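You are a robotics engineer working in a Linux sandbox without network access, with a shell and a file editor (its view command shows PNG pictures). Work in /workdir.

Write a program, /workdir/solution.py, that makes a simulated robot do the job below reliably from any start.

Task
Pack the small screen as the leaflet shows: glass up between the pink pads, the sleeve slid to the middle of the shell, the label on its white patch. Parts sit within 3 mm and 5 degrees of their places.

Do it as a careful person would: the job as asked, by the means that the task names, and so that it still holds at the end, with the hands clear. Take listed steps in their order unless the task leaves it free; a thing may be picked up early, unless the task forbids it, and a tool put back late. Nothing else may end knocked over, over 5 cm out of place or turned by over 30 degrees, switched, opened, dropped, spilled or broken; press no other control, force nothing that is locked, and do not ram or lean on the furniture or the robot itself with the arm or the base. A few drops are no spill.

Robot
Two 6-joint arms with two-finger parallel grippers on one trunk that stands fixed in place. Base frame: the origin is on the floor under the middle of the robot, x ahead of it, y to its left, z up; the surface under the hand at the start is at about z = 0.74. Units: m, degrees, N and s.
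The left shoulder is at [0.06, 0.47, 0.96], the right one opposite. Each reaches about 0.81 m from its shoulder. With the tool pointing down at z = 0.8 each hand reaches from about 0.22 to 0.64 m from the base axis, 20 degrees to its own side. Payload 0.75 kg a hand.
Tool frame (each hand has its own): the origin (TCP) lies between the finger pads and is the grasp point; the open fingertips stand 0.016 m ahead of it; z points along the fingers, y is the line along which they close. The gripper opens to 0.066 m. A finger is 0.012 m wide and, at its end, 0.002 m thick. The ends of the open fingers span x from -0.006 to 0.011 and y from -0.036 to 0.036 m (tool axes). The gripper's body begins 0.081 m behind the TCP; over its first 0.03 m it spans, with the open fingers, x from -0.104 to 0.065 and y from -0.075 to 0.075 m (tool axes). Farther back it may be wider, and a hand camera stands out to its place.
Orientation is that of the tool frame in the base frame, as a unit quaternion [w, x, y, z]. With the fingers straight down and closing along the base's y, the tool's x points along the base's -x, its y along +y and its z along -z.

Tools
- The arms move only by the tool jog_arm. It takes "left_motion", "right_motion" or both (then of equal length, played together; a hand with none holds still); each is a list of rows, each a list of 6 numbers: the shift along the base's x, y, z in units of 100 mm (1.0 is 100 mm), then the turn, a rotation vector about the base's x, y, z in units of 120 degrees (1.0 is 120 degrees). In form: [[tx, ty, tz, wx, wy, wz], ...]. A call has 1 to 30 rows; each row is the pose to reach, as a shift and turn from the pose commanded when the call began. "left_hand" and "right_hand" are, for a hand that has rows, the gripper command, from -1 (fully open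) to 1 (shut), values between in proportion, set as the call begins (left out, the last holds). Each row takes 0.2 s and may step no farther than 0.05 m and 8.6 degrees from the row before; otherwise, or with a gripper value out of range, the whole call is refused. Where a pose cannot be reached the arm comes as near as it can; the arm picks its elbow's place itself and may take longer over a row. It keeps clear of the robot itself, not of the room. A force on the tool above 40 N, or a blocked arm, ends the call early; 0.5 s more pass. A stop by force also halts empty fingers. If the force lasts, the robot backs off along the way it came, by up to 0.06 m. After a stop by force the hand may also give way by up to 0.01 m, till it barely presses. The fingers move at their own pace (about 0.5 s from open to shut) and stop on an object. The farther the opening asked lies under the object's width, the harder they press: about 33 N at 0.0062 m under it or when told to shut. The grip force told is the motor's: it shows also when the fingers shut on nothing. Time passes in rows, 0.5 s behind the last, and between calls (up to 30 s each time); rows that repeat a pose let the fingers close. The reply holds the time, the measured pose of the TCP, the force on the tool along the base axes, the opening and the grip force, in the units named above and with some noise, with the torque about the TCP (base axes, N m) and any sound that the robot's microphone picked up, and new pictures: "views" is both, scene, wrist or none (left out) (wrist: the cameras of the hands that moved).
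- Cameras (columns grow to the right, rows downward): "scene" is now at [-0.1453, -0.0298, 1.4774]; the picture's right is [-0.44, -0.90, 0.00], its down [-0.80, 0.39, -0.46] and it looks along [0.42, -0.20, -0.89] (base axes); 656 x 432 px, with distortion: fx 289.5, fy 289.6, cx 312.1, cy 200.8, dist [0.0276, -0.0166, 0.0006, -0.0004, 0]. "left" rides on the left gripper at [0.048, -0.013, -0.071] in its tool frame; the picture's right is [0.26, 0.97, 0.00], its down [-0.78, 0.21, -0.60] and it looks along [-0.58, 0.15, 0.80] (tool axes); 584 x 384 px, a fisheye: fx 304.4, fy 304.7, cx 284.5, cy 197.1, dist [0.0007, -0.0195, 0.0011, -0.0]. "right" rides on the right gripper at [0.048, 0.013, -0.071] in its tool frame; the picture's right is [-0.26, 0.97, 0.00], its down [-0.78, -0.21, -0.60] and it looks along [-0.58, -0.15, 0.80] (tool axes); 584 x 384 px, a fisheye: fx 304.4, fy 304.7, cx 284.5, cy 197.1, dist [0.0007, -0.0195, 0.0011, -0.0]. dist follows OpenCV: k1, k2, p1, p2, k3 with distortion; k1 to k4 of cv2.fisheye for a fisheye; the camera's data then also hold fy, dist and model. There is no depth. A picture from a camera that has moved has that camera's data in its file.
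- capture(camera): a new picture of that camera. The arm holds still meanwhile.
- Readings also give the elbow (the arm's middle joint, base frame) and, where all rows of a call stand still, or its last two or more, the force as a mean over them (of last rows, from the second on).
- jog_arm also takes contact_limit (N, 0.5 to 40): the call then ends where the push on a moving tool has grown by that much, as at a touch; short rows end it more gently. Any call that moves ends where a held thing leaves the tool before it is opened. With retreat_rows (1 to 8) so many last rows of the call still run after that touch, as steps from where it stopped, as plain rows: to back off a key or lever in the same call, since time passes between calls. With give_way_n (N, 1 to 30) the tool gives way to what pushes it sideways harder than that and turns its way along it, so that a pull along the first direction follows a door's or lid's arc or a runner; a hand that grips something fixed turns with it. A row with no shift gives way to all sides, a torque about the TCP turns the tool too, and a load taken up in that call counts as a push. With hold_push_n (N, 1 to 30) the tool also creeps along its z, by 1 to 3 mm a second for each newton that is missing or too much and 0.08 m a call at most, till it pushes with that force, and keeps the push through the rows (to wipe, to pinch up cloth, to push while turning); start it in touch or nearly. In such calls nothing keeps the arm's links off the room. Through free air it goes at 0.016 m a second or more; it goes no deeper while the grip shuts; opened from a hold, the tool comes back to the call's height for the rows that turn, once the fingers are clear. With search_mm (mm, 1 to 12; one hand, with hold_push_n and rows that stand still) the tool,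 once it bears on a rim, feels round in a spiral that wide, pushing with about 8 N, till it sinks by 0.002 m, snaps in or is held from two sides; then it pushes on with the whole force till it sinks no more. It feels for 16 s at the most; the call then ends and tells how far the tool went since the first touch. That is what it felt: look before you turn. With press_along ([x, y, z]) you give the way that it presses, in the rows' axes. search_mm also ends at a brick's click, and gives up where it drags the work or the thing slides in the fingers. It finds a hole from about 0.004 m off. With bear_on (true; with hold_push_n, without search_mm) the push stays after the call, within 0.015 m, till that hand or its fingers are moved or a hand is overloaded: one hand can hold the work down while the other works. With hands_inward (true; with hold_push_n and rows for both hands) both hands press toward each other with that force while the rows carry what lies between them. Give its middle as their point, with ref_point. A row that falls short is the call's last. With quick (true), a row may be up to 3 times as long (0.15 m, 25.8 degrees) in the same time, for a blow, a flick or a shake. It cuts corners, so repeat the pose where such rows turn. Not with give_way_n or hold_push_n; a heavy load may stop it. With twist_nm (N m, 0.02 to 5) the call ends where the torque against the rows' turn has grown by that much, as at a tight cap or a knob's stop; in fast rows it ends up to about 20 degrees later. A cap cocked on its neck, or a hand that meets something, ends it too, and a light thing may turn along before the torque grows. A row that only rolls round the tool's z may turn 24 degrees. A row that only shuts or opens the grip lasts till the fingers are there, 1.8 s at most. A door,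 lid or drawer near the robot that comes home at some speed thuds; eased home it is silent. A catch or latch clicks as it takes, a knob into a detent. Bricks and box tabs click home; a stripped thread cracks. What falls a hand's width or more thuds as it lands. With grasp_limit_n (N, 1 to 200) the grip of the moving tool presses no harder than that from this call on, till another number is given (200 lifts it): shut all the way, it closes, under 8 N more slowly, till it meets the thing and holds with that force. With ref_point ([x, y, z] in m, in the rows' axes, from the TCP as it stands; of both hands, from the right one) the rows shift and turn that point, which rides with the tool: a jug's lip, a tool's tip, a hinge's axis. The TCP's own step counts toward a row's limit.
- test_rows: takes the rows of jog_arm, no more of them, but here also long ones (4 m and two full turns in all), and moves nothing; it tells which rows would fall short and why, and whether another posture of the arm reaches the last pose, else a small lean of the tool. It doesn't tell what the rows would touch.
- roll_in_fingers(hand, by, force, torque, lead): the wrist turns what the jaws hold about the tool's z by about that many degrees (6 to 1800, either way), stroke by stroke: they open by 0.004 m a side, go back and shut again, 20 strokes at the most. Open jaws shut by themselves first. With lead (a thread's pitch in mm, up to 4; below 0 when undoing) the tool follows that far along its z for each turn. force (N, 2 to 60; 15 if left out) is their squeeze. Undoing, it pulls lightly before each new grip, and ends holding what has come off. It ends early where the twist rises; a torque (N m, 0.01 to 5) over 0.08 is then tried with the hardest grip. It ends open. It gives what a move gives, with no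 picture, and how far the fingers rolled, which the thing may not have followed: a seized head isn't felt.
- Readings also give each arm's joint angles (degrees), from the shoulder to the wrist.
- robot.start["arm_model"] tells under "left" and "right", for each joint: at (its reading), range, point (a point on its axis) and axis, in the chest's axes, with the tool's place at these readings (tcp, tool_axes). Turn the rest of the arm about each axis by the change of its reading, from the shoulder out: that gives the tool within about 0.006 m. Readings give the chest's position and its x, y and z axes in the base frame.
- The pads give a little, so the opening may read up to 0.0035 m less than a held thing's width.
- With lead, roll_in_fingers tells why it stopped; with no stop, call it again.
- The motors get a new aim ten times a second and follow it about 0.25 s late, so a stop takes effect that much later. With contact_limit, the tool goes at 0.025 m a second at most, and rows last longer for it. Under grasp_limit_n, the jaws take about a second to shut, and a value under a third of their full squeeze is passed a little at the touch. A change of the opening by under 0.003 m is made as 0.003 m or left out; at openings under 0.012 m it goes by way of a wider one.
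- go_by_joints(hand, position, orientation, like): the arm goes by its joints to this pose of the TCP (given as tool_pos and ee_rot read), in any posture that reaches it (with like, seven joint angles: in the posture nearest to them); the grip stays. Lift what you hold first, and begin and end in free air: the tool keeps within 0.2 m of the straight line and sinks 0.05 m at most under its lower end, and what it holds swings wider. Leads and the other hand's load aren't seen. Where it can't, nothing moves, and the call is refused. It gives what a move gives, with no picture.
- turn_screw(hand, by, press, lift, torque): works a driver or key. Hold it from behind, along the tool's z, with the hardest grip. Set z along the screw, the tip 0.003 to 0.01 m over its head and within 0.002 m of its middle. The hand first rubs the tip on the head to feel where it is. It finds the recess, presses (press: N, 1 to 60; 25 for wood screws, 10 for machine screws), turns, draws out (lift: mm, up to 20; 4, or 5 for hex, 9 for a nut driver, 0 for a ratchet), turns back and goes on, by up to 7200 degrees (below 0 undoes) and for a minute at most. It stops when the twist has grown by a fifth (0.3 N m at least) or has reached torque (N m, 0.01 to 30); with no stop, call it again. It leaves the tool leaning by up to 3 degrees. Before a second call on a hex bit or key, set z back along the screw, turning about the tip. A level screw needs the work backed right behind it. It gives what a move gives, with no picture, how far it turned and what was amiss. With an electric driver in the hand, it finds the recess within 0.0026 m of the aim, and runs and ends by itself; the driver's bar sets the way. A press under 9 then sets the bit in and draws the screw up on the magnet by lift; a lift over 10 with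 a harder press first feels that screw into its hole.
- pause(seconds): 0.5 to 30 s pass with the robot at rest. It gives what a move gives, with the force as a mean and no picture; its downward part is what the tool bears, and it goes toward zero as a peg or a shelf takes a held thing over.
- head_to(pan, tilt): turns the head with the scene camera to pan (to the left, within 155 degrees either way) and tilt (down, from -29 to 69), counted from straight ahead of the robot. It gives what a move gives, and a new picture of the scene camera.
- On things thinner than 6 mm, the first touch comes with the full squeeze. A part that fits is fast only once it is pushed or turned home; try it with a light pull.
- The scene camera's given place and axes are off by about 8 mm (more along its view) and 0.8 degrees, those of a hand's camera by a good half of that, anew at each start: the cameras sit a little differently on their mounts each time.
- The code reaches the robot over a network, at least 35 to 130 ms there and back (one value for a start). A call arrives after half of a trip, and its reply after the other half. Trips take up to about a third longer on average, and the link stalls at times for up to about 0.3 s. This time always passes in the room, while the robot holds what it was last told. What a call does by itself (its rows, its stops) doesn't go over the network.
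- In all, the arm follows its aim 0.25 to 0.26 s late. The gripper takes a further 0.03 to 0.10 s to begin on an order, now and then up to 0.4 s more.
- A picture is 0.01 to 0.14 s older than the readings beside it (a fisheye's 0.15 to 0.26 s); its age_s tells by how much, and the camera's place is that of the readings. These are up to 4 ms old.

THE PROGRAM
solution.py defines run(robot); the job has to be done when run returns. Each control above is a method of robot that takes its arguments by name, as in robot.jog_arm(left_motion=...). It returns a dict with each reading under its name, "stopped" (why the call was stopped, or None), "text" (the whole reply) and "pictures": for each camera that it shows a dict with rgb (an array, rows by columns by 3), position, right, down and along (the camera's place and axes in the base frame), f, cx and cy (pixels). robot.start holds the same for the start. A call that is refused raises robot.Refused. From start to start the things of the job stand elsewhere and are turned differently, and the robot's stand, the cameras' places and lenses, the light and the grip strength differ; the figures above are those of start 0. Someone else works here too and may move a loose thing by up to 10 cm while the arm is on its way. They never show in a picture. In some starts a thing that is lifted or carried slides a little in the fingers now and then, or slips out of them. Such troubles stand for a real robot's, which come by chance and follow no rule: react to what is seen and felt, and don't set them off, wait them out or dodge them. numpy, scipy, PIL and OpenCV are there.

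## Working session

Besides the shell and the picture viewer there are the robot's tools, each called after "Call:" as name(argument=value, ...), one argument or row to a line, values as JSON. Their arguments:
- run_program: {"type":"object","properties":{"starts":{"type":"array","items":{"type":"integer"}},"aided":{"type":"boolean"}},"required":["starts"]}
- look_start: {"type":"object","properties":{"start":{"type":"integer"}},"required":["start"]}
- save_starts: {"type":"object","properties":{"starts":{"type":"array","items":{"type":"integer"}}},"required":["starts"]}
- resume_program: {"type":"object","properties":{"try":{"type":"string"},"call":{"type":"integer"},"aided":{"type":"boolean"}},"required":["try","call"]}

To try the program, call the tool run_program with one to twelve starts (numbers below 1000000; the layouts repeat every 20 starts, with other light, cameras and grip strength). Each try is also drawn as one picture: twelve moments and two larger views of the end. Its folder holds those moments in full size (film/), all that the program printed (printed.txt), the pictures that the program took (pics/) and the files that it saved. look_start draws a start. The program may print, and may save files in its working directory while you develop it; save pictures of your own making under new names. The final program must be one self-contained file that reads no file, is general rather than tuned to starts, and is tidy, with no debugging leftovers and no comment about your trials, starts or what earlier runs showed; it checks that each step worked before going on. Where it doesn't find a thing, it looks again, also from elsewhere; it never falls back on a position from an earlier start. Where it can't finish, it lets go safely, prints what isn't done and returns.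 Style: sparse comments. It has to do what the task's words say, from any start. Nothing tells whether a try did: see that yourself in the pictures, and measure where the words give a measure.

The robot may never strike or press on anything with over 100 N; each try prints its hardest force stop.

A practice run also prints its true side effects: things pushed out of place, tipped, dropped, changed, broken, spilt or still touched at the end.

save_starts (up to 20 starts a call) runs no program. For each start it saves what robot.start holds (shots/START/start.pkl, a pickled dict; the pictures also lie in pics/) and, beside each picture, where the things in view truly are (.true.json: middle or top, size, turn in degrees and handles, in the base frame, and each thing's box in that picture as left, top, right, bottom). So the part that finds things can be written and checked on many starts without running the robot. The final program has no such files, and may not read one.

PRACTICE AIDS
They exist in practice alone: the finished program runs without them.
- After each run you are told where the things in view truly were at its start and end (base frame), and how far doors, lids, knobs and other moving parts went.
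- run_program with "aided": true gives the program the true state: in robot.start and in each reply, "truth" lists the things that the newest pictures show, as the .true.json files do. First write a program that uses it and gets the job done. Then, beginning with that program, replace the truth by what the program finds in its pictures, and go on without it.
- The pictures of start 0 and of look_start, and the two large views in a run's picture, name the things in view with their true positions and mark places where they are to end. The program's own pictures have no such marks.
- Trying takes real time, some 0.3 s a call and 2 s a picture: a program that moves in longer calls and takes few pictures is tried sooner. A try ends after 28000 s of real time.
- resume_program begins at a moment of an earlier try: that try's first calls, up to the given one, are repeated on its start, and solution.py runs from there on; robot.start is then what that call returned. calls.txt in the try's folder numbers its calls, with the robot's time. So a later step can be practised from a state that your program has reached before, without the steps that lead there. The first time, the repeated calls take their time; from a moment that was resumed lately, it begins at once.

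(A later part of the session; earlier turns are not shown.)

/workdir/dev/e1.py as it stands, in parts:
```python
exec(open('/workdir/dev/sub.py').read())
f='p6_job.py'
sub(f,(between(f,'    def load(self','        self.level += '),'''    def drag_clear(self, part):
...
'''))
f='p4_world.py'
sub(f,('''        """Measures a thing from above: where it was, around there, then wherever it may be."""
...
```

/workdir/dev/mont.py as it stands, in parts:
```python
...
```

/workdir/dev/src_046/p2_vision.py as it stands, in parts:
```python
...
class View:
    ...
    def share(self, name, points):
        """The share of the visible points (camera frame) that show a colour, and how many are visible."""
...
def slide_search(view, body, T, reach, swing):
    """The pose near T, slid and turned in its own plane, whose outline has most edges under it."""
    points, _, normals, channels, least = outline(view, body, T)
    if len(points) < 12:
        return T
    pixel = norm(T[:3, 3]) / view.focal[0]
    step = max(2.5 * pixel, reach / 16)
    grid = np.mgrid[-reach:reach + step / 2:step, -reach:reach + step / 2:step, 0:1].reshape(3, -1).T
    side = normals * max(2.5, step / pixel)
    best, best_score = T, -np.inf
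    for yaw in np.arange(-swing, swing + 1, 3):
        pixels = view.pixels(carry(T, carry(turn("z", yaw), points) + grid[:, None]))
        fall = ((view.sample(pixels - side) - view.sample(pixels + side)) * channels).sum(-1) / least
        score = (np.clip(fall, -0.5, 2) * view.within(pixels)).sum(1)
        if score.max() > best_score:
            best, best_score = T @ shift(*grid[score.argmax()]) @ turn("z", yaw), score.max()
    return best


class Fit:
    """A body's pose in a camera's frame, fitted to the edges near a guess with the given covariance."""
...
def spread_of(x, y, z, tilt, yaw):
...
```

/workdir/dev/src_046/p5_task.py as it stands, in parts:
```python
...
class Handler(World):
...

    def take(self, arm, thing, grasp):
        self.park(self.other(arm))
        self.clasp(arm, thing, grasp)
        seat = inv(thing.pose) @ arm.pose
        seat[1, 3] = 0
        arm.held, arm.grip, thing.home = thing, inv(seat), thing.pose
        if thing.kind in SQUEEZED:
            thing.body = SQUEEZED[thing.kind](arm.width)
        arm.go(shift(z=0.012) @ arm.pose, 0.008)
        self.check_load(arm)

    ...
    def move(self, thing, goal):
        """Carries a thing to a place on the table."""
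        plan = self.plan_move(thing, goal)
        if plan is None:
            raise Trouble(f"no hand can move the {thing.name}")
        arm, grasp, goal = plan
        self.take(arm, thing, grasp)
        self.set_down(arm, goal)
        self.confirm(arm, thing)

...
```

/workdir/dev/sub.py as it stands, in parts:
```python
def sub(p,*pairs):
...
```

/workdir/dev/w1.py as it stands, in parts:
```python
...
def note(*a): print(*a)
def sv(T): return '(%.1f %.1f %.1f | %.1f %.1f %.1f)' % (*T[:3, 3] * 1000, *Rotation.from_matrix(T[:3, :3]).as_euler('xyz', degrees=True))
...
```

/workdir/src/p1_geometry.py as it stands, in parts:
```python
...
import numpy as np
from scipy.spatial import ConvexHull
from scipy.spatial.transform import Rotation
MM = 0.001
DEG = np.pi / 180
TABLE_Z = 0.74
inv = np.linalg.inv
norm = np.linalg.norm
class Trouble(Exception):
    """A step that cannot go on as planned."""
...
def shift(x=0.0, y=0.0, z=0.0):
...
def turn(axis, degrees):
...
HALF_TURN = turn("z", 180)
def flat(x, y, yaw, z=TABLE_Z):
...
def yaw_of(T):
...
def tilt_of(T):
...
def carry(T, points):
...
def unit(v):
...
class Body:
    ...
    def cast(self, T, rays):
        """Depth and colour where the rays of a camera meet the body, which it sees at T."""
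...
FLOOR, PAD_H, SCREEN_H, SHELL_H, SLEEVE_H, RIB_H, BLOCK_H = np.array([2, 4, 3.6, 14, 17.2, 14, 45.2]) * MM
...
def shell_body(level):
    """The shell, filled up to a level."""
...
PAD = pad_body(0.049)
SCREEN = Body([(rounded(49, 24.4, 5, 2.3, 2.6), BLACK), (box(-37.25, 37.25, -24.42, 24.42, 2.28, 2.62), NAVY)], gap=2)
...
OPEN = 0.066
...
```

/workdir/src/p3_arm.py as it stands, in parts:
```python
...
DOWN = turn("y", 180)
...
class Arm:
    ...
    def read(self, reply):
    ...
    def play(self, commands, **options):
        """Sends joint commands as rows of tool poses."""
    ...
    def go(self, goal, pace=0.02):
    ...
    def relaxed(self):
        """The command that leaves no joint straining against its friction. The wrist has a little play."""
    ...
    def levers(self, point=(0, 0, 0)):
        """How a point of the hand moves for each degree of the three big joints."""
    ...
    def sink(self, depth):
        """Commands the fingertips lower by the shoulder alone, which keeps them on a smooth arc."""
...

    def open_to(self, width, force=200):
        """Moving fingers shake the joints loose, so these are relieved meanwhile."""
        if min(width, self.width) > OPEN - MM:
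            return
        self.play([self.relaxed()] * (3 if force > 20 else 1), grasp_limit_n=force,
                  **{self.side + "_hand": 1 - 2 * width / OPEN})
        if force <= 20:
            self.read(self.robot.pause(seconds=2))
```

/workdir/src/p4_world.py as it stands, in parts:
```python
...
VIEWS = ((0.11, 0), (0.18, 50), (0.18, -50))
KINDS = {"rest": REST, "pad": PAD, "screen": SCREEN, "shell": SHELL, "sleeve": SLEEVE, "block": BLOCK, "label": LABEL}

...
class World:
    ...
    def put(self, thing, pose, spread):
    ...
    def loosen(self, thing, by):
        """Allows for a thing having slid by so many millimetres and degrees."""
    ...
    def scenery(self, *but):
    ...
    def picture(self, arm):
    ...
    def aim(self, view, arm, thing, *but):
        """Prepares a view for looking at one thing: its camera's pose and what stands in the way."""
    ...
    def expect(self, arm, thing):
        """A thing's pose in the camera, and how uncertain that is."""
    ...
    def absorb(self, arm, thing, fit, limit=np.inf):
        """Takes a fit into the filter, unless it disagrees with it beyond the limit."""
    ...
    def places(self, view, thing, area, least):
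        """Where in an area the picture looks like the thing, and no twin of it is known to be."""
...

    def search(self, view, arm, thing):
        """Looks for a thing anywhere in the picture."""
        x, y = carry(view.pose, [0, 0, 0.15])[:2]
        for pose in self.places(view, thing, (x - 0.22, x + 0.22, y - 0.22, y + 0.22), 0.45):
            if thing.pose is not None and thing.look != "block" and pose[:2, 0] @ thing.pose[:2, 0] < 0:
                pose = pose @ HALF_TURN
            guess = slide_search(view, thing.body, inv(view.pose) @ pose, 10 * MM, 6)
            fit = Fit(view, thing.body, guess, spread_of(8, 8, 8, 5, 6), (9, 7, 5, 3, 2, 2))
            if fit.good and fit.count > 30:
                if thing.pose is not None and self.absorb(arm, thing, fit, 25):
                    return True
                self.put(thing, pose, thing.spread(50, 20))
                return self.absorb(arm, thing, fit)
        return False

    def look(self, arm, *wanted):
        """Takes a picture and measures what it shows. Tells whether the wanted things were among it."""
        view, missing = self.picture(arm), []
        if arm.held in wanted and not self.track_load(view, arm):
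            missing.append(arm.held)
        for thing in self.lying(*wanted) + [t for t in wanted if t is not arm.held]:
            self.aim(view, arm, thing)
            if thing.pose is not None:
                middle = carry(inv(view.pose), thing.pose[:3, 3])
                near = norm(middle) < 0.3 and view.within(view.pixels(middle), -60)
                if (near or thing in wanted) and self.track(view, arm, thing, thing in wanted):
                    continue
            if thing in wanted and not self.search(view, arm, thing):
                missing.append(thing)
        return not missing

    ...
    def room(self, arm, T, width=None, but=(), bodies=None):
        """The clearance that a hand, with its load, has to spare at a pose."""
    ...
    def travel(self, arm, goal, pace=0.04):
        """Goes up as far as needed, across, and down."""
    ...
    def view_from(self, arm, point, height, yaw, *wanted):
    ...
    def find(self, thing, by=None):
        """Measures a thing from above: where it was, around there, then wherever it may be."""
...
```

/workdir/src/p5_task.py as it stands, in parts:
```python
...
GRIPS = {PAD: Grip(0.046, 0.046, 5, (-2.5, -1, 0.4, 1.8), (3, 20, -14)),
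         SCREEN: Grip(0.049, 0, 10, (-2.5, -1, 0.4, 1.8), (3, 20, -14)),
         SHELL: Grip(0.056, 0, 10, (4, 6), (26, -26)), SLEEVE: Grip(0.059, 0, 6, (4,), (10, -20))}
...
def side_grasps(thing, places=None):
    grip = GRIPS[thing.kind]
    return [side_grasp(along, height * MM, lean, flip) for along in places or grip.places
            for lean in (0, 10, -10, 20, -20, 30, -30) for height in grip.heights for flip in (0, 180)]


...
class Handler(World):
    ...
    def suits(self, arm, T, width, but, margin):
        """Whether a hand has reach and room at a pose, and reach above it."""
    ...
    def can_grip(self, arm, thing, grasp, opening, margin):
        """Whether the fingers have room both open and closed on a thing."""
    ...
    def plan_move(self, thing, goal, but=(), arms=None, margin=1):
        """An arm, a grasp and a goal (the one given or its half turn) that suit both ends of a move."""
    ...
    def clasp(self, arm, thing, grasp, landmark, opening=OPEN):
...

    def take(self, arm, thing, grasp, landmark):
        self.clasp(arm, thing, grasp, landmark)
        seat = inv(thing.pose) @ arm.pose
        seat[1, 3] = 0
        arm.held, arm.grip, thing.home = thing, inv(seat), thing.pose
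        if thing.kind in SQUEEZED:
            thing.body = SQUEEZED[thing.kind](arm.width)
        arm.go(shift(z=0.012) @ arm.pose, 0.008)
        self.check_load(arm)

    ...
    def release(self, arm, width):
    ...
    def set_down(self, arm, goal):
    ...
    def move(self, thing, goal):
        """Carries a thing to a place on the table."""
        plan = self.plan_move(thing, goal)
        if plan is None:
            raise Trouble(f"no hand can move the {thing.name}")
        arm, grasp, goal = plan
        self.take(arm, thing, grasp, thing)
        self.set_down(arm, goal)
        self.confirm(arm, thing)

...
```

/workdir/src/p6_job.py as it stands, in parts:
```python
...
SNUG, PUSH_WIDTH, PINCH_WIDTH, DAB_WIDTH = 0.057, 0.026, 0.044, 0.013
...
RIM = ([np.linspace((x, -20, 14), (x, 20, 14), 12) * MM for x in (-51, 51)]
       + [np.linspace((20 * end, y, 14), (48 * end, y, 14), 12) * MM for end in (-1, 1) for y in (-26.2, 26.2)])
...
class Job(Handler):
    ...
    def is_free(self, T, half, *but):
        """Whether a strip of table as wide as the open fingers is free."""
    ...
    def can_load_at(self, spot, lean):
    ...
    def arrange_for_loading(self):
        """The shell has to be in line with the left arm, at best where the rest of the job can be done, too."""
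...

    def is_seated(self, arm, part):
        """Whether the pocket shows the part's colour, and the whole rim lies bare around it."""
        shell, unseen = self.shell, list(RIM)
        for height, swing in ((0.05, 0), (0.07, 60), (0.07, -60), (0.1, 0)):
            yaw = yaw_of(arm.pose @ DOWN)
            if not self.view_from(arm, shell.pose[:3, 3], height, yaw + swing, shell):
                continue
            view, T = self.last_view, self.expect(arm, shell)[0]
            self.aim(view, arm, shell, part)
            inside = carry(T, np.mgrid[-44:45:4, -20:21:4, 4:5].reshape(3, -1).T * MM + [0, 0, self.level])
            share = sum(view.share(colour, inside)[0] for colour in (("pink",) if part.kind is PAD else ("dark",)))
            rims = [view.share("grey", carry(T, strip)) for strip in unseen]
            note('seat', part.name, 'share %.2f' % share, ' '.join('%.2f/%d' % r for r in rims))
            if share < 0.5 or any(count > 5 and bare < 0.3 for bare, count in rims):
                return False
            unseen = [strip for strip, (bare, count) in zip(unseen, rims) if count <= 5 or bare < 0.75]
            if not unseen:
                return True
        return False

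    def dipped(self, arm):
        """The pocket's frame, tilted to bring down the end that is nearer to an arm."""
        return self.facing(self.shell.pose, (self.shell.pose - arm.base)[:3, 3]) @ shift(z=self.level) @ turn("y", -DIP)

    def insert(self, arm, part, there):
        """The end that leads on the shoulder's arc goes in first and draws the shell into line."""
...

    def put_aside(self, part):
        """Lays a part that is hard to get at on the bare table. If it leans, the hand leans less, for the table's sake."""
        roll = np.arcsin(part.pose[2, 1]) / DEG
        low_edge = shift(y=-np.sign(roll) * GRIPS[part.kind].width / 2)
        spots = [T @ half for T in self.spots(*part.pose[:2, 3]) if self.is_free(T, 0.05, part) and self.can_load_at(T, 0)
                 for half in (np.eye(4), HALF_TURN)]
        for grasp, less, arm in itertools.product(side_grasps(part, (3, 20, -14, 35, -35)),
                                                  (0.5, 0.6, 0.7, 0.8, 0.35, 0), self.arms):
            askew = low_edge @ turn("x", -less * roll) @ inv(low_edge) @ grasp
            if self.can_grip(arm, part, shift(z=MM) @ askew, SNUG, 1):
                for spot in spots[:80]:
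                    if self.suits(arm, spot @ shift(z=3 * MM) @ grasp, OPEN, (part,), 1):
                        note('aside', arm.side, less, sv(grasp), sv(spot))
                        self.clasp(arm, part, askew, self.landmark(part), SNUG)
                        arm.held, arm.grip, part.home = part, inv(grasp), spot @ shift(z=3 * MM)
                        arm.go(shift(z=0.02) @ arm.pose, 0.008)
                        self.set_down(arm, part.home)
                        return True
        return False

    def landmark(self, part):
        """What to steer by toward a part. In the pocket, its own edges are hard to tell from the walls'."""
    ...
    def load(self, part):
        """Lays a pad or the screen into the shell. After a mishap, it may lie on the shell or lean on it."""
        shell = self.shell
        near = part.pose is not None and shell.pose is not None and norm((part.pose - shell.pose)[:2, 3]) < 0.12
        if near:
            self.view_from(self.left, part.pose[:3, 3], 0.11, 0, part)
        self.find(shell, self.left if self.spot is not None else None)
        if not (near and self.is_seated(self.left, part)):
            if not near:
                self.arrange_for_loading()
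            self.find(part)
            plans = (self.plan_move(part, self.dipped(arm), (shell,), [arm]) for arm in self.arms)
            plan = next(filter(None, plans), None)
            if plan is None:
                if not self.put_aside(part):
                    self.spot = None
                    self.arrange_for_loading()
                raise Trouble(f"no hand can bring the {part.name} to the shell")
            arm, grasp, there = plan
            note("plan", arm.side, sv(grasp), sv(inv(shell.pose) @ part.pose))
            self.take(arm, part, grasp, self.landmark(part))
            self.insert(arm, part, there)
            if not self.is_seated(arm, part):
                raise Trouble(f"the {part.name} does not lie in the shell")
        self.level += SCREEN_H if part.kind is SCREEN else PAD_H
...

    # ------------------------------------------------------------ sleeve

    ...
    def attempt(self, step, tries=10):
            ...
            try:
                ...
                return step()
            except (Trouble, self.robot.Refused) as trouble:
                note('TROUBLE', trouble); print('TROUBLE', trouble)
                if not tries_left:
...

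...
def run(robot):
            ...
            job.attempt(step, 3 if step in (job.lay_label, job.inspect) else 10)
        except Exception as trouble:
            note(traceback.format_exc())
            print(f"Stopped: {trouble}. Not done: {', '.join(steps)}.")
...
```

```bash
cd /workdir/dev; cat > e.py <<'EOF'
exec(open('/workdir/dev/sub.py').read())
sub('p2_vision.py',('''            if len(points) < 12:
                return
            edges''','''            if len(points) < 12:
                self.quality = 0.0
                return
            edges'''))
sub('p3_arm.py',
('''    def open_to(self, width, force=200):
        """Moving fingers shake the joints loose, so these are relieved meanwhile."""''','''    def open_to(self, width, force=200, lower=0.0):
        """Moving fingers shake the joints loose, so these are relieved meanwhile, or asked to sink a little."""'''),
('''        self.play([self.relaxed()] * (3 if force > 20 else 1), grasp_limit_n=force,
                  **{self.side + "_hand": 1 - 2 * width / OPEN})''','''        command = self.relaxed() - (np.arange(6) == 1) * lower / self.levers()[2, 1]
        self.play([command] * (3 if force > 20 else 1), grasp_limit_n=force, **{self.side + "_hand": 1 - 2 * width / OPEN})'''))
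sub('p5_task.py',
('''        grip = GRIPS[thing.kind]
        arm.open_to(grip.opening, grip.force)
''','''        # The fingers would ride over a thin part's edge, unless they bear on what it lies on.
        grip, shallow = GRIPS[thing.kind], thing.thin and self.room(arm, shift(z=-3 * MM) @ arm.pose, but=(thing,)) < 0
        if shallow:
            arm.sink(2 * MM)
        arm.open_to(grip.opening, grip.force, 2.5 * MM * shallow)
'''))
sub('p6_job.py',
('''                        self.set_down(arm, part.home)
''','''                        self.travel(arm, part.home @ grasp, 0.025)
                        self.release(arm, OPEN)
'''),
('spot @ shift(z=3 * MM) @ grasp, OPEN','spot @ shift(z=4 * MM) @ grasp, OPEN'),('inv(grasp), spot @ shift(z=3 * MM)','inv(grasp), spot @ shift(z=4 * MM)'),
('''        if near:
            self.view_from(self.left, part.pose[:3, 3], 0.11, 0, part)
''','''        if near:
            self.put(part, part.pose, part.spread(20, 10))
            self.view_from(self.left, part.pose[:3, 3], 0.11, 0, part)
'''))
s=open('/workdir/src/p4_world.py').read()
a=s.index('    def search(self, view, arm, thing):'); b=s.index('    def look(self, arm, *wanted):')
new='''    def resting(self, thing, T):
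        """How a thin part comes to lie at a pose's place: as low as the things under it allow."""
        eye, place = shift(*T[:2, 3], 3), T[:3, 3]
        for _ in range(2):
            points = carry(T, np.mgrid[-48:48:49j, -24:24:25j, 0:1].reshape(3, -1).T * MM)
            rays = unit(points - eye[:3, 3])
            depth = np.min([body.cast(inv(eye) @ there, rays)[0] for body, there in self.scenery(thing)], 0)
            heights = np.maximum(eye[2, 3] + depth * rays[:, 2], TABLE_Z)
            along, across = (points - place).T[:2].T.dot(flat(0, 0, yaw_of(T))[:2, :2]).T
            z, pitch, roll = linprog([1, 0, 0], -np.c_[np.ones(len(rays)), along, across], -heights, bounds=(-1, 1)).x
            T = flat(*place[:2], yaw_of(T), z) @ turn("y", -np.arctan(pitch) / DEG) @ turn("x", np.arctan(roll) / DEG)
        return T

    def search(self, view, arm, thing):
        """Looks for a thing anywhere in the picture."""
        x, y = carry(view.pose, [0, 0, 0.15])[:2]
        for pose in self.places(view, thing, (x - 0.22, x + 0.22, y - 0.22, y + 0.22), 0.45):
            if thing.pose is not None and thing.look != "block" and pose[:2, 0] @ thing.pose[:2, 0] < 0:
                pose = pose @ HALF_TURN
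            starts, spread = [pose], spread_of(8, 8, 8, 5, 6)
            if thing.thin:
                starts = [self.resting(thing, pose @ shift(dx * MM, dy * MM)) for dx, dy in AROUND]
                spread = spread_of(8, 8, 2, 2, 6)
            fits = [(Fit(view, thing.body, slide_search(view, thing.body, inv(view.pose) @ T, 10 * MM, 6), spread,
                         (9, 7, 5, 3, 2, 2)), T) for T in starts]
            for f, T in fits: note('      hyp', sv(T), 'q %.2f n %d' % (f.quality, f.count), sv(view.pose @ f.T))
            fit, pose = max(fits, key=lambda pair: pair[0].good * pair[0].quality)
            if fit.good and fit.count > 30:
                if thing.thin:
                    self.put(thing, pose, spread_of(50, 50, 1.5, 2, 20))
                elif thing.pose is not None and self.absorb(arm, thing, fit, 25):
                    return True
                else:
                    self.put(thing, pose, thing.spread(50, 20))
                return self.absorb(arm, thing, fit)
        return False

'''
open('/workdir/src/p4_world.py','w').write(s[:a]+new+s[b:])
sub('p4_world.py',('KINDS = {','AROUND = ((0, 0), (4, 0), (-4, 0), (0, 4), (0, -4))\nKINDS = {'))
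sub('p1_geometry.py',('from scipy.spatial import ConvexHull','from scipy.optimize import linprog\nfrom scipy.spatial import ConvexHull'))
EOF
python e.py; cat lib.py | head -20; cat > t2.py <<'EOF'
from w1 import *
import sys,time,pickle
run=sys.argv[1]; S=pickle.load(open('/workdir/runs/'+run+'/snaps.pkl','rb'))
LL=pickle.load(open('/workdir/runs/'+run+'/log.pkl','rb'))
looks={l[1]['n']:l[1] for l in LL if l[0]=='dev'}
for c in map(int,sys.argv[2:]):
    c=min((n for n in looks if any(x in ('screen','first pad','second pad') for x in looks[n]['wanted'])),key=lambda n:abs(n-c))
    w,L=load(run,c); arm=getattr(w,looks[c]['side']); part=[t for t in w.things.values() if t.name==looks[c]['wanted'][0]][0]
    print('==',c,arm.side,'old',sv(part.pose),'shell',sv(w.shell.pose)); v=w.last_view; w.aim(v,arm,part); t=time.time()
    ok=w.search(v,arm,part); print(ok,sv(part.pose),'rel',sv(inv(w.shell.pose)@part.pose),'%.1fs'%(time.time()-t))
EOF
python t2.py 062_start53 140 163 349 359 364 510 592 632 644 647 669 682
```

```text
import glob,pickle,json,sys,time
for _f in sorted(glob.glob('/workdir/src/p*.py')): exec(compile(open(_f).read(),_f,'exec'))
from mont import mont
np.set_printoptions(precision=2,suppress=True,linewidth=170)
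def truth(st):
    T={}
    for c in ['scene','left','right']:
        for t in json.load(open(f'/workdir/shots/{st}/pics/000_{c}.true.json'))['things']: T[(t['name'],tuple(t['centre']))]=t
    return list(T.values())
def draw(v,f,scale=2,half=110):
    im=cv2.resize(np.clip(v.image,0,255).astype(np.uint8)[...,::-1],None,fx=scale,fy=scale,interpolation=cv2.INTER_CUBIC)
    for u,ok in zip(f.pixels,f.hits):
        cv2.circle(im,tuple(((u+.5)*scale-.5).round().astype(int).tolist()),1,(0,255,0) if ok else (0,0,255),-1)
    c=(f.pixels.mean(0)*scale).astype(int); im=cv2.copyMakeBorder(im,600,600,600,600,0); h=int(half*scale)
    return im[c[1]+600-h:c[1]+600+h,c[0]+600-h:c[0]+600+h]
def scenes(st):
    L=pickle.load(open(f'/workdir/runs/{"010" if st<10 else "011"}_start{st}/log.pkl','rb'))
    return [l[2]['pictures']['scene'] for l in L if l[0]=='head_to']
== 142 left old (289.9 211.8 753.7 | 0.4 0.3 14.5) shell (318.7 -28.7 740.0 | 0.0 -0.0 -62.6)
      hyp (289.5 214.3 754.0 | -0.0 -0.0 12.0) q 0.94 n 477 (289.9 211.8 753.7 | 0.4 0.3 14.5)
      hyp (293.4 215.1 754.0 | -0.0 -0.0 12.0) q 0.94 n 477 (289.9 211.8 753.7 | 0.3 0.3 14.5)
      hyp (285.6 213.5 754.0 | -0.0 -0.0 12.0) q 0.94 n 477 (289.9 211.8 753.7 | 0.4 0.3 14.5)
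      hyp (288.6 218.2 754.0 | -0.0 -0.0 12.0) q 0.94 n 477 (289.9 211.8 753.7 | 0.4 0.3 14.5)
      hyp (290.3 210.4 754.0 | -0.0 -0.0 12.0) q 0.94 n 477 (289.9 211.8 753.7 | 0.3 0.3 14.5)
True (290.0 211.7 753.8 | 0.3 0.3 14.5) rel (-226.7 85.1 13.8 | 0.3 0.3 77.1) 1.4s
== 162 left old (284.5 -45.2 749.7 | 23.3 1.5 -62.6) shell (318.9 -28.7 740.0 | 0.0 -0.0 -62.7)
      hyp (284.8 -47.5 749.7 | 21.7 -1.1 -60.0) q 0.83 n 524 (284.6 -45.2 749.7 | 23.8 1.5 -62.6)
      hyp (286.8 -51.0 749.8 | 21.8 -1.1 -60.0) q 0.84 n 524 (284.5 -45.2 749.7 | 23.8 1.5 -62.5)
      hyp (282.8 -44.0 749.7 | 21.4 -1.1 -60.0) q 0.83 n 524 (284.6 -45.2 749.7 | 23.8 1.5 -62.5)
      hyp (288.3 -45.5 750.9 | 24.2 -1.2 -60.0) q 0.84 n 524 (284.5 -45.2 749.8 | 24.0 1.5 -62.5)
      hyp (281.3 -49.5 748.8 | 19.5 -1.0 -60.0) q 0.83 n 524 (284.6 -45.2 749.7 | 23.6 1.5 -62.6)
True (284.4 -45.3 749.7 | 23.5 1.4 -62.6) rel (-1.1 -38.1 9.7 | 23.5 1.4 0.1) 1.3s
== 348 left old (348.0 -8.6 748.5 | -12.2 -0.6 -63.3) shell (318.0 -25.6 740.1 | -0.0 -0.0 -63.0)
      hyp (352.5 -7.1 749.8 | -21.6 1.2 -60.0) q 0.98 n 309 (351.1 -7.3 748.7 | -24.1 0.1 -63.0)
      hyp (354.5 -10.5 749.7 | -21.3 1.2 -60.0) q 0.98 n 309 (351.1 -7.3 748.7 | -24.1 0.1 -63.0)
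      hyp (350.5 -3.6 749.8 | -21.7 1.2 -60.0) q 0.98 n 309 (351.1 -7.3 748.7 | -24.1 0.1 -63.0)
      hyp (355.9 -5.1 748.8 | -19.5 1.0 -60.0) q 0.98 n 309 (351.1 -7.3 748.7 | -24.1 0.1 -63.0)
      hyp (349.0 -9.1 751.0 | -24.1 1.3 -60.0) q 0.98 n 309 (351.1 -7.3 748.6 | -24.1 0.1 -63.0)
True (351.1 -7.2 749.0 | -24.1 0.1 -63.0) rel (-1.4 37.7 8.9 | -24.1 0.1 0.0) 1.0s
== 359 right old (347.9 -8.5 750.1 | -13.1 0.4 -62.9) shell (318.0 -25.2 740.1 | -0.0 -0.0 -63.0)
      hyp (350.9 -4.9 749.9 | -21.7 1.2 -60.0) q 0.98 n 309 (351.5 -6.7 748.7 | -23.9 -0.1 -63.0)
      hyp (352.9 -8.3 749.9 | -21.7 1.2 -60.0) q 0.98 n 309 (351.5 -6.7 748.7 | -23.9 -0.1 -63.1)
      hyp (348.9 -1.4 750.0 | -24.0 0.0 -60.0) q 0.98 n 309 (351.5 -6.7 748.7 | -23.9 -0.1 -63.0)
      hyp (354.3 -2.9 748.9 | -21.5 0.0 -60.0) q 0.98 n 309 (351.5 -6.7 748.7 | -23.9 -0.1 -63.1)
      hyp (347.4 -6.9 751.2 | -24.4 1.4 -60.0) q 0.98 n 309 (351.5 -6.7 748.7 | -23.9 -0.1 -63.0)
True (351.5 -6.7 749.0 | -23.9 -0.1 -63.0) rel (-1.3 38.1 8.8 | -23.9 -0.0 -0.1) 1.1s
== 364 left old (348.0 -8.5 750.1 | -13.1 0.4 -62.9) shell (318.1 -25.2 740.1 | -0.0 -0.0 -63.0)
      hyp (351.9 -8.3 750.1 | -22.2 1.2 -60.0) q 0.92 n 306 (351.3 -6.4 750.1 | -23.9 0.5 -62.9)
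      hyp (353.9 -11.7 750.1 | -22.1 1.2 -60.0) q 0.92 n 306 (351.3 -6.4 750.1 | -23.9 0.5 -62.9)
      hyp (349.9 -4.8 750.2 | -22.4 1.2 -60.0) q 0.92 n 306 (351.3 -6.4 750.1 | -23.9 0.5 -62.9)
      hyp (355.4 -6.3 749.1 | -20.0 1.1 -60.0) q 0.92 n 306 (351.3 -6.5 750.1 | -23.8 0.5 -62.9)
      hyp (348.4 -10.3 751.4 | -25.1 1.4 -60.0) q 0.92 n 305 (351.3 -6.4 750.1 | -23.9 0.5 -62.9)
True (351.3 -6.5 750.1 | -23.8 0.5 -62.9) rel (-1.6 38.1 9.9 | -23.8 0.5 0.1) 1.4s
== 509 left old (331.5 -18.9 750.9 | 13.5 -0.2 -63.2) shell (318.2 -25.5 740.1 | -0.0 -0.0 -63.0)
      hyp (331.8 -19.5 751.8 | 12.4 0.6 -66.0) q 0.88 n 483 (331.5 -18.9 750.7 | 13.8 -0.3 -63.2)
      hyp (333.4 -23.1 754.1 | -0.0 -0.0 -66.0) q 0.86 n 476 (330.8 -19.2 752.7 | 9.5 0.5 -62.9)
      hyp (330.2 -15.8 754.1 | -0.0 -0.0 -66.0) q 0.85 n 478 (330.8 -19.2 752.7 | 9.5 0.5 -63.0)
      hyp (335.4 -17.8 752.5 | 13.9 0.7 -66.0) q 0.88 n 482 (331.5 -18.9 750.7 | 14.1 -0.3 -63.2)
      hyp (328.1 -21.1 751.2 | 12.1 -0.0 -66.0) q 0.88 n 484 (331.5 -18.9 750.7 | 13.8 -0.3 -63.2)
True (331.4 -18.9 751.1 | 13.5 -0.2 -63.2) rel (0.1 14.7 10.9 | 13.5 -0.2 -0.2) 1.3s
== 591 left old (321.9 -18.8 752.9 | 6.0 0.4 -62.3) shell (318.8 -22.1 740.0 | -0.0 0.0 -62.8)
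      hyp (321.4 -20.9 750.2 | 10.0 0.0 -66.0) q 0.86 n 470 (322.3 -18.7 751.7 | 7.7 -0.3 -62.5)
      hyp (323.0 -24.6 754.0 | -0.0 0.0 -66.0) q 0.87 n 440 (321.8 -18.9 753.1 | 5.6 0.7 -62.2)
      hyp (319.8 -17.3 753.2 | 7.6 4.9 -66.0) q 0.86 n 448 (321.9 -18.9 752.8 | 6.1 0.5 -62.3)
      hyp (325.0 -19.3 750.6 | 10.9 0.0 -66.0) q 0.85 n 469 (322.3 -18.7 751.6 | 7.9 -0.4 -62.5)
      hyp (317.7 -22.6 754.0 | -0.0 0.0 -66.0) q 0.87 n 441 (321.8 -18.9 753.1 | 5.6 0.8 -62.2)
True (321.6 -19.0 753.5 | 5.0 1.0 -62.1) rel (-1.5 3.9 13.6 | 5.0 1.0 0.7) 1.2s
== 632 left old (315.5 -17.4 763.9 | -0.1 -5.1 -63.0) shell (318.5 -21.5 740.0 | -0.0 0.0 -62.9)
      hyp (316.2 -11.0 752.0 | 4.1 5.2 -66.0) q 0.64 n 422 (315.7 -17.9 757.1 | -0.2 -0.3 -63.1)
      hyp (317.9 -14.6 752.5 | 5.7 5.0 -66.0) q 0.64 n 425 (315.7 -17.9 757.1 | -0.2 -0.3 -63.1)
      hyp (314.6 -7.3 752.0 | 3.5 5.5 -66.0) q 0.64 n 426 (315.7 -17.9 757.1 | -0.2 -0.3 -63.1)
      hyp (319.9 -9.4 754.0 | -0.0 0.0 -66.0) q 0.64 n 402 (315.6 -17.9 756.8 | -1.1 -1.1 -63.2)
      hyp (312.6 -12.6 754.0 | -0.0 0.0 -66.0) q 0.64 n 402 (315.6 -17.9 756.8 | -1.0 -1.1 -63.2)
False (315.5 -17.4 763.9 | -0.1 -5.1 -63.0) rel (-5.0 -0.8 23.9 | -0.1 -5.1 -0.1) 1.1s
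== 644 right old (315.5 -17.2 763.9 | -0.1 -5.1 -63.0) shell (318.5 -21.2 740.0 | -0.0 0.0 -62.9)
      hyp (321.1 -20.8 750.2 | 10.0 0.0 -66.0) q 0.57 n 390 (316.9 -17.7 755.3 | -0.4 -0.3 -62.8)
      hyp (322.7 -24.5 754.0 | -0.0 0.0 -66.0) q 0.61 n 382 (316.6 -17.9 755.5 | -0.5 -0.4 -62.6)
      hyp (319.4 -17.1 753.0 | 7.0 4.9 -66.0) q 0.63 n 393 (316.5 -17.9 755.6 | 0.6 0.2 -62.5)
      hyp (324.7 -19.2 750.6 | 11.0 0.0 -66.0) q 0.64 n 393 (316.7 -17.8 755.3 | 0.7 -0.1 -62.5)
      hyp (317.4 -22.4 750.6 | -6.3 -2.4 -66.0) q 0.63 n 292 (318.0 -17.4 751.2 | -2.3 -5.9 -64.2)
      hyp (301.1 14.2 754.0 | -0.0 0.0 -60.0) q 0.39 n 362 (306.8 3.5 751.8 | 3.9 9.9 -60.9)
      hyp (303.1 10.7 754.0 | -0.0 0.0 -60.0) q 0.54 n 320 (309.9 -0.6 749.5 | 3.9 8.0 -61.6)
      hyp (299.1 17.7 754.0 | -0.0 0.0 -60.0) q 0.37 n 440 (300.0 15.6 754.6 | 2.7 4.2 -63.7)
      hyp (304.5 16.2 754.0 | -0.0 0.0 -60.0) q 0.35 n 439 (300.0 15.5 754.5 | 2.9 4.5 -63.5)
      hyp (297.6 12.2 754.0 | -0.0 0.0 -60.0) q 0.37 n 377 (306.0 3.2 755.0 | -0.3 13.9 -58.2)
False (315.5 -17.2 763.9 | -0.1 -5.1 -63.0) rel (-5.0 -0.9 23.9 | -0.1 -5.1 -0.1) 2.1s
== 647 right old (314.6 -22.2 764.7 | -5.7 -1.6 -63.2) shell (318.5 -21.2 740.0 | -0.0 0.0 -62.9)
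      hyp (319.4 -19.2 751.2 | 3.0 4.8 -66.0) q 0.70 n 448 (316.6 -18.3 755.8 | -0.9 -1.0 -63.2)
      hyp (321.0 -22.9 753.3 | 10.0 -3.7 -66.0) q 0.71 n 448 (316.4 -18.4 756.2 | -1.1 -1.8 -63.4)
      hyp (317.7 -15.6 751.5 | 3.1 5.0 -66.0) q 0.70 n 448 (316.6 -18.3 755.6 | -0.8 -0.9 -63.2)
      hyp (323.0 -17.6 754.0 | 9.6 4.8 -66.0) q 0.73 n 456 (316.9 -18.1 755.1 | 0.3 0.2 -63.0)
      hyp (315.7 -20.9 751.4 | -10.0 1.5 -66.0) q 0.71 n 448 (315.9 -18.7 757.2 | -2.7 -2.6 -63.5)
True (317.6 -17.5 753.8 | 1.6 1.5 -62.6) rel (-3.7 0.9 13.8 | 1.6 1.5 0.4) 1.1s
== 669 left old (314.8 -22.3 764.6 | -5.7 -1.6 -63.2) shell (319.0 -21.0 740.0 | -0.0 -0.0 -62.9)
      hyp (315.0 -10.4 754.0 | -0.0 -0.0 -66.0) q 0.62 n 402 (315.4 -20.7 756.8 | -1.4 -0.7 -62.9)
      hyp (316.6 -14.1 754.0 | -0.0 -0.0 -66.0) q 0.61 n 402 (315.5 -20.7 756.7 | -1.5 -0.8 -62.9)
      hyp (313.3 -6.8 752.1 | 3.5 5.6 -66.0) q 0.49 n 347 (311.1 -3.0 749.7 | -0.9 3.0 -62.4)
      hyp (318.6 -8.8 754.0 | -0.0 -0.0 -66.0) q 0.62 n 402 (315.5 -20.7 756.7 | -1.6 -0.8 -62.9)
      hyp (311.3 -12.1 754.0 | -0.0 -0.0 -66.0) q 0.61 n 402 (315.5 -20.7 756.7 | -1.6 -0.9 -62.9)
False (314.8 -22.3 764.6 | -5.7 -1.6 -63.2) rel (-0.7 -4.3 24.7 | -5.7 -1.6 -0.3) 1.2s
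== 682 right old (315.7 -20.2 756.5 | 0.2 0.2 -62.9) shell (318.8 -20.8 740.0 | -0.0 -0.0 -62.9)
      hyp (317.3 -17.2 754.0 | -0.0 -0.0 -66.0) q 0.67 n 392 (315.8 -20.2 756.3 | 0.3 0.1 -63.0)
      hyp (319.0 -20.9 754.0 | -0.0 -0.0 -66.0) q 0.67 n 392 (315.8 -20.2 756.4 | 0.3 0.1 -62.9)
      hyp (315.7 -13.6 754.0 | -0.0 -0.0 -66.0) q 0.67 n 393 (315.8 -20.2 756.3 | 0.3 0.1 -63.0)
      hyp (321.0 -15.6 754.0 | -0.0 -0.0 -66.0) q 0.66 n 393 (315.8 -20.2 756.3 | 0.3 0.1 -63.0)
      hyp (313.7 -18.8 754.0 | -0.0 -0.0 -66.0) q 0.67 n 390 (315.8 -20.2 756.3 | 0.3 0.0 -63.0)
True (316.0 -20.2 755.7 | 0.5 -0.1 -63.0) rel (-1.8 -2.2 15.7 | 0.5 -0.1 -0.1) 1.2s
```

```bash
cd /workdir/dev; python show.py 062_start53 632 639 682 s=2.2 c=3 crop=190,120,390,384 raw o=a; python show.py 062_start53 632 639 682 s=2.2 c=3 crop=190,120,390,384 o=b; python -c "
import cv2,numpy as np
cv2.imwrite('/workdir/v/a.png',np.vstack([cv2.imread('/workdir/v/a.png'),cv2.imread('/workdir/v/b.png')]))"
```

```text
[632, 639, 682]
[632, 639, 682]
```

View /workdir/v/a.png

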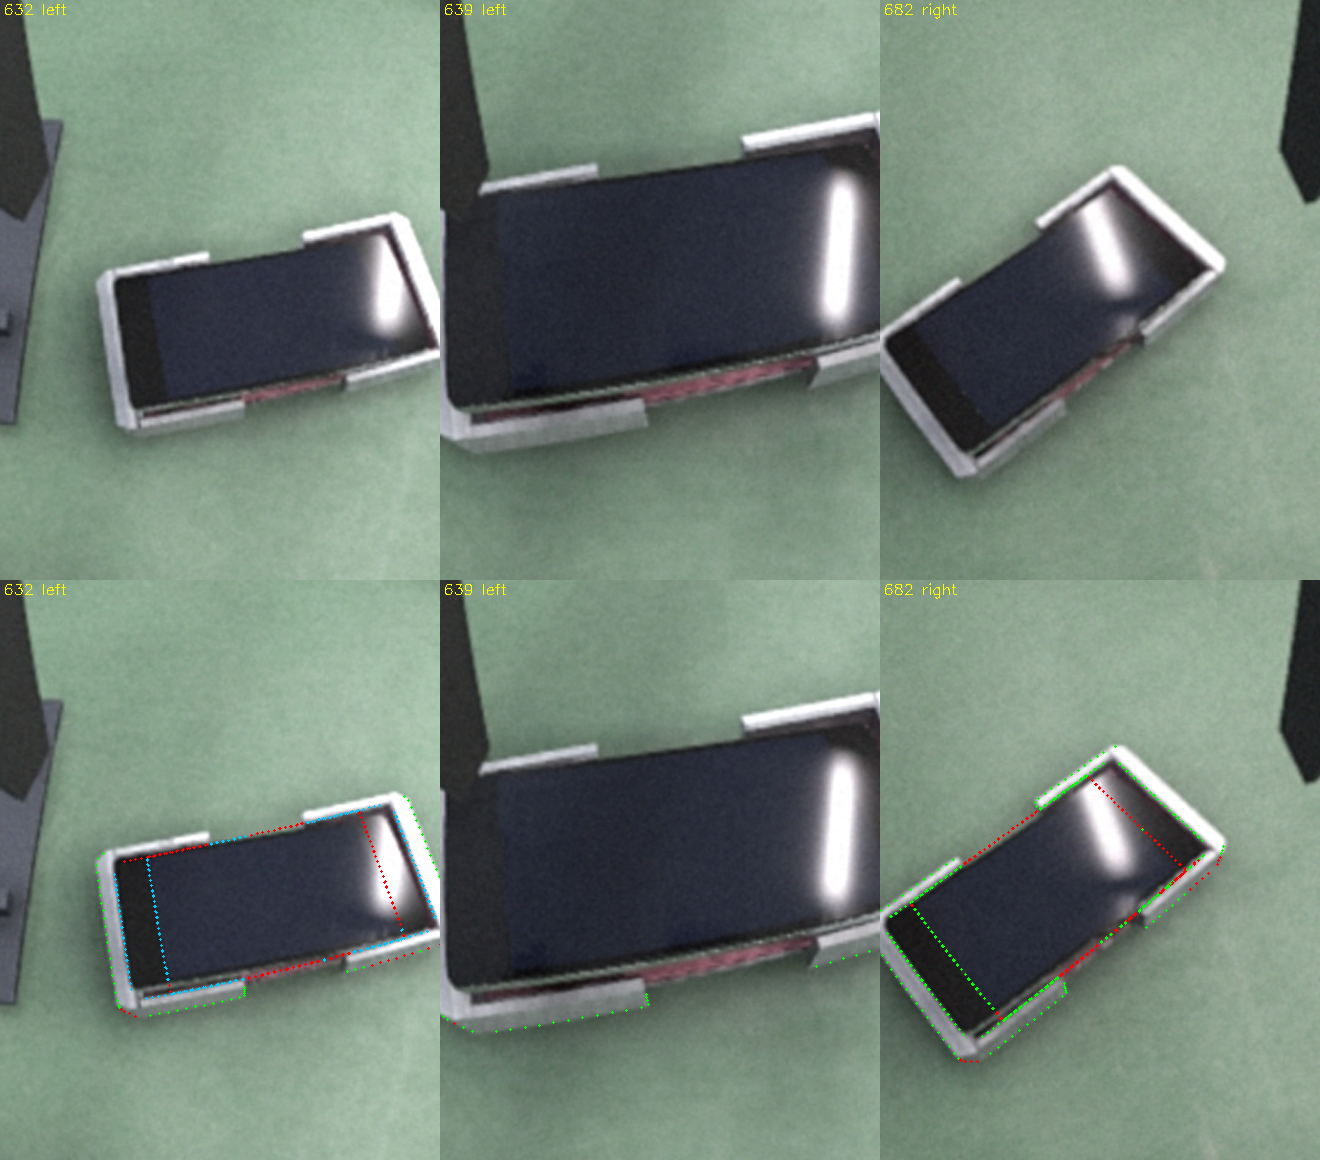

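```bash
cd /workdir/dev; cat > e.py <<'EOF'
exec(open('/workdir/dev/sub.py').read())
s=open('/workdir/src/p6_job.py').read()
a=s.index('    def put_aside(self, part):'); b=s.index('    # ------------------------------------------------------------ sleeve')
new='''    def put_aside(self, part, landmark, opening):
        """Lays a part that is hard to get at on the bare table. If it leans, the hand leans less, for the table's sake."""
        roll = np.arcsin(part.pose[2, 1]) / DEG
        low_edge = shift(y=-np.sign(roll) * GRIPS[part.kind].width / 2)
        spots = [T @ half @ shift(z=4 * MM) for T in self.spots(*part.pose[:2, 3])
                 if self.is_free(T, 0.05, part) and self.can_load_at(T, 0) for half in (np.eye(4), HALF_TURN)]
        for grasp, less, arm in itertools.product(side_grasps(part, (3, 20, -14, 35, -35)),
                                                  (0.5, 0.6, 0.7, 0.8, 0.35, 0), self.arms):
            askew = low_edge @ turn("x", -less * roll) @ inv(low_edge) @ grasp
            if self.can_grip(arm, part, shift(z=MM) @ askew, opening, 1):
                spot = next((T for T in spots[:80] if self.suits(arm, T @ grasp, OPEN, (part,), 1)), None)
                if spot is not None:
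                    note('aside', arm.side, less, sv(grasp), sv(inv(self.shell.pose) @ part.pose), landmark.name)
                    self.clasp(arm, part, askew, landmark, opening)
                    arm.held, arm.grip, part.home = part, inv(grasp), spot
                    arm.go(shift(z=0.02) @ arm.pose, 0.008)
                    self.loosen(self.shell, 3)
                    self.travel(arm, spot @ grasp, 0.025)
                    self.release(arm, OPEN)
                    return True
        return False

    def fell_into_place(self, part):
        """Sees what has become of a part that was lost near the shell. One that is perched on the rim is put aside."""
        shell = self.shell
        self.put(part, part.pose, part.spread(20, 10))
        seen = self.view_from(self.left, part.pose[:3, 3], 0.11, 0, part)
        self.find(shell, self.left)
        if self.is_seated(self.left, part):
            return True
        beside = seen and (np.abs(inv(shell.pose) @ part.pose)[:2, 3] > (8 * MM, 5 * MM)).any()
        if self.cover(self.left, part) > 0.8 and not beside:
            # In the pocket its edges cannot be told from the walls', so the hand goes by the shell.
            self.put(part, shell.pose @ shift(z=self.level + 3.5 * MM), part.spread(20, 10))
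            self.put_aside(part, shell, OPEN)
        return False

    def fetch(self, part):
        """Takes up a part, after putting it aside or the shell away if it lies badly."""
        for _ in range(3):
            self.find(part)
            plans = (self.plan_move(part, self.dipped(arm), (self.shell,), [arm]) for arm in self.arms)
            plan = next(filter(None, plans), None)
            if (plan is None or tilt_of(part.pose) > 4) and self.put_aside(part, part, SNUG):
                self.put(part, part.pose, part.spread(20, 10))
            elif plan is None:
                self.spot = None
                self.arrange_for_loading()
            else:
                arm, grasp, there = plan
                note("plan", arm.side, sv(grasp), sv(inv(self.shell.pose) @ part.pose))
                self.take(arm, part, grasp)
                return arm, there
        raise Trouble(f"no hand can bring the {part.name} to the shell")

    def load(self, part):
        """Lays a pad or the screen into the shell."""
        near = part.pose is not None and norm((part.pose - self.shell.pose)[:2, 3]) < 0.12
        if not (near and self.fell_into_place(part)):
            if not near:
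                self.find(self.shell, self.left if self.spot is not None else None)
                self.arrange_for_loading()
            arm, there = self.fetch(part)
            self.insert(arm, part, there)
            if not self.is_seated(arm, part):
                raise Trouble(f"the {part.name} does not lie in the shell")
        self.level += SCREEN_H if part.kind is SCREEN else PAD_H
        part.pose, self.shell.body = None, shell_body(self.level)

'''
s=s[:a]+new+s[b:]
a=s.index('    def is_seated(self, arm, part):'); b=s.index('    def dipped(self, arm):')
new='''    def cover(self, arm, part):
        """How much of the pocket has the part's colour in a hand's last picture."""
        self.aim(self.last_view, arm, self.shell, part)
        inside = np.mgrid[-44:45:4, -20:21:4, 4:5].reshape(3, -1).T * MM + [0, 0, self.level]
        return self.last_view.share("pink" if part.kind is PAD else "dark", carry(self.expect(arm, self.shell)[0], inside))[0]

    def is_seated(self, arm, part):
        """Whether the pocket shows the part's colour, and the whole rim lies bare around it."""
        shell, unseen = self.shell, list(RIM)
        for height, swing in ((0.05, 0), (0.07, 60), (0.07, -60), (0.1, 0)):
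            if not self.view_from(arm, shell.pose[:3, 3], height, yaw_of(arm.pose @ DOWN) + swing, shell):
                continue
            cover, T = self.cover(arm, part), self.expect(arm, shell)[0]
            rims = [self.last_view.share("grey", carry(T, strip)) for strip in unseen]
            note('seat', part.name, 'share %.2f' % cover, ' '.join('%.2f/%d' % r for r in rims))
            if cover < 0.5 or any(count > 5 and bare < 0.3 for bare, count in rims):
                return False
            unseen = [strip for strip, (bare, count) in zip(unseen, rims) if count <= 5 or bare < 0.75]
            if not unseen:
                return True
        return False

'''
open('/workdir/src/p6_job.py','w').write(s[:a]+new+s[b:])
sub('p6_job.py',('''            except (Trouble, self.robot.Refused) as trouble:
                note('TROUBLE', trouble); print('TROUBLE', trouble)''','''            except Exception as trouble:
                note('TROUBLE', trouble); print('TROUBLE', str(trouble)[:90]); isinstance(trouble, Trouble) or note(traceback.format_exc())'''))
sub('p5_task.py',('''    def take(self, arm, thing, grasp, landmark):
        self.clasp(arm, thing, grasp, landmark)''','''    def take(self, arm, thing, grasp):
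        self.clasp(arm, thing, grasp, thing)'''),('self.take(arm, thing, grasp, thing)','self.take(arm, thing, grasp)'))
EOF
python e.py
(echo "DROPS=[(-5,0,4,0),(0,32,10,0),(-2,3,6,0),(-75,5,10,10),(-50,-35,10,25),(20,10,10,60)]"; cat y10.py) > y11.py;  python res.py 056_start53 137 y11.py
```

```text
1962 solution.py
```

Call:
resume_program(
  try="056_start53",
  call=137,
)

```text
start 53: the program ran to its end; ended at 1052 s after 522 calls; force stops 0; side effects: none; picture: runs/063_start53/film.png
truly, at the start (base frame, m): moulded screen shell middle [0.377, -0.078, 0.747], turned 12.0 degrees; foam pad middle [0.314, 0.119, 0.756], turned 14.0 degrees; small phone screen middle [0.291, 0.211, 0.756], turned 14.0 degrees; foam pad middle [0.268, 0.304, 0.756], turned 14.0 degrees; card sleeve middle [0.341, -0.24, 0.749], turned -62.0 degrees; sleeve label middle [0.347, -0.413, 0.785], turned -18.0 degrees; label block middle [0.373, -0.421, 0.762], turned -108.0 degrees; ribbed pad rest middle [0.291, 0.211, 0.747], turned -76.0 degrees; sleeve leaflet middle [0.63, -0.057, 0.873], turned -105.0 degrees
truly, at the end (base frame, m): moulded screen shell middle [0.317, -0.022, 0.747], turned -64.0 degrees; small phone screen middle [0.316, -0.021, 0.748], turned -64.0 degrees; foam pad middle [0.268, 0.304, 0.756], turned 14.0 degrees; card sleeve middle [0.341, -0.24, 0.749], turned -62.0 degrees; sleeve label middle [0.347, -0.413, 0.785], turned -18.0 degrees; label block middle [0.373, -0.421, 0.762], turned -108.0 degrees; ribbed pad rest middle [0.291, 0.211, 0.747], turned -76.0 degrees; sleeve leaflet middle [0.63, -0.057, 0.873], turned -105.0 degrees
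DROP -5 0 4 0 at 155
TROUBLE dropped
DROP 0 32 10 0 at 206
TROUBLE dropped
DROP -2 3 6 0 at 268
TROUBLE dropped
DROP -75 5 10 10 at 323
TROUBLE dropped
DROP -50 -35 10 25 at 356
TROUBLE dropped
DROP 20 10 10 60 at 414
TROUBLE dropped
TROUBLE the screen is not where it was
TROUBLE the screen is not where it was
TROUBLE the screen is not where it was
TROUBLE the screen is not where it was
TROUBLE the screen is not where it was
TROUBLE the screen is not where it was
TROUBLE the screen is not where it was
done
```

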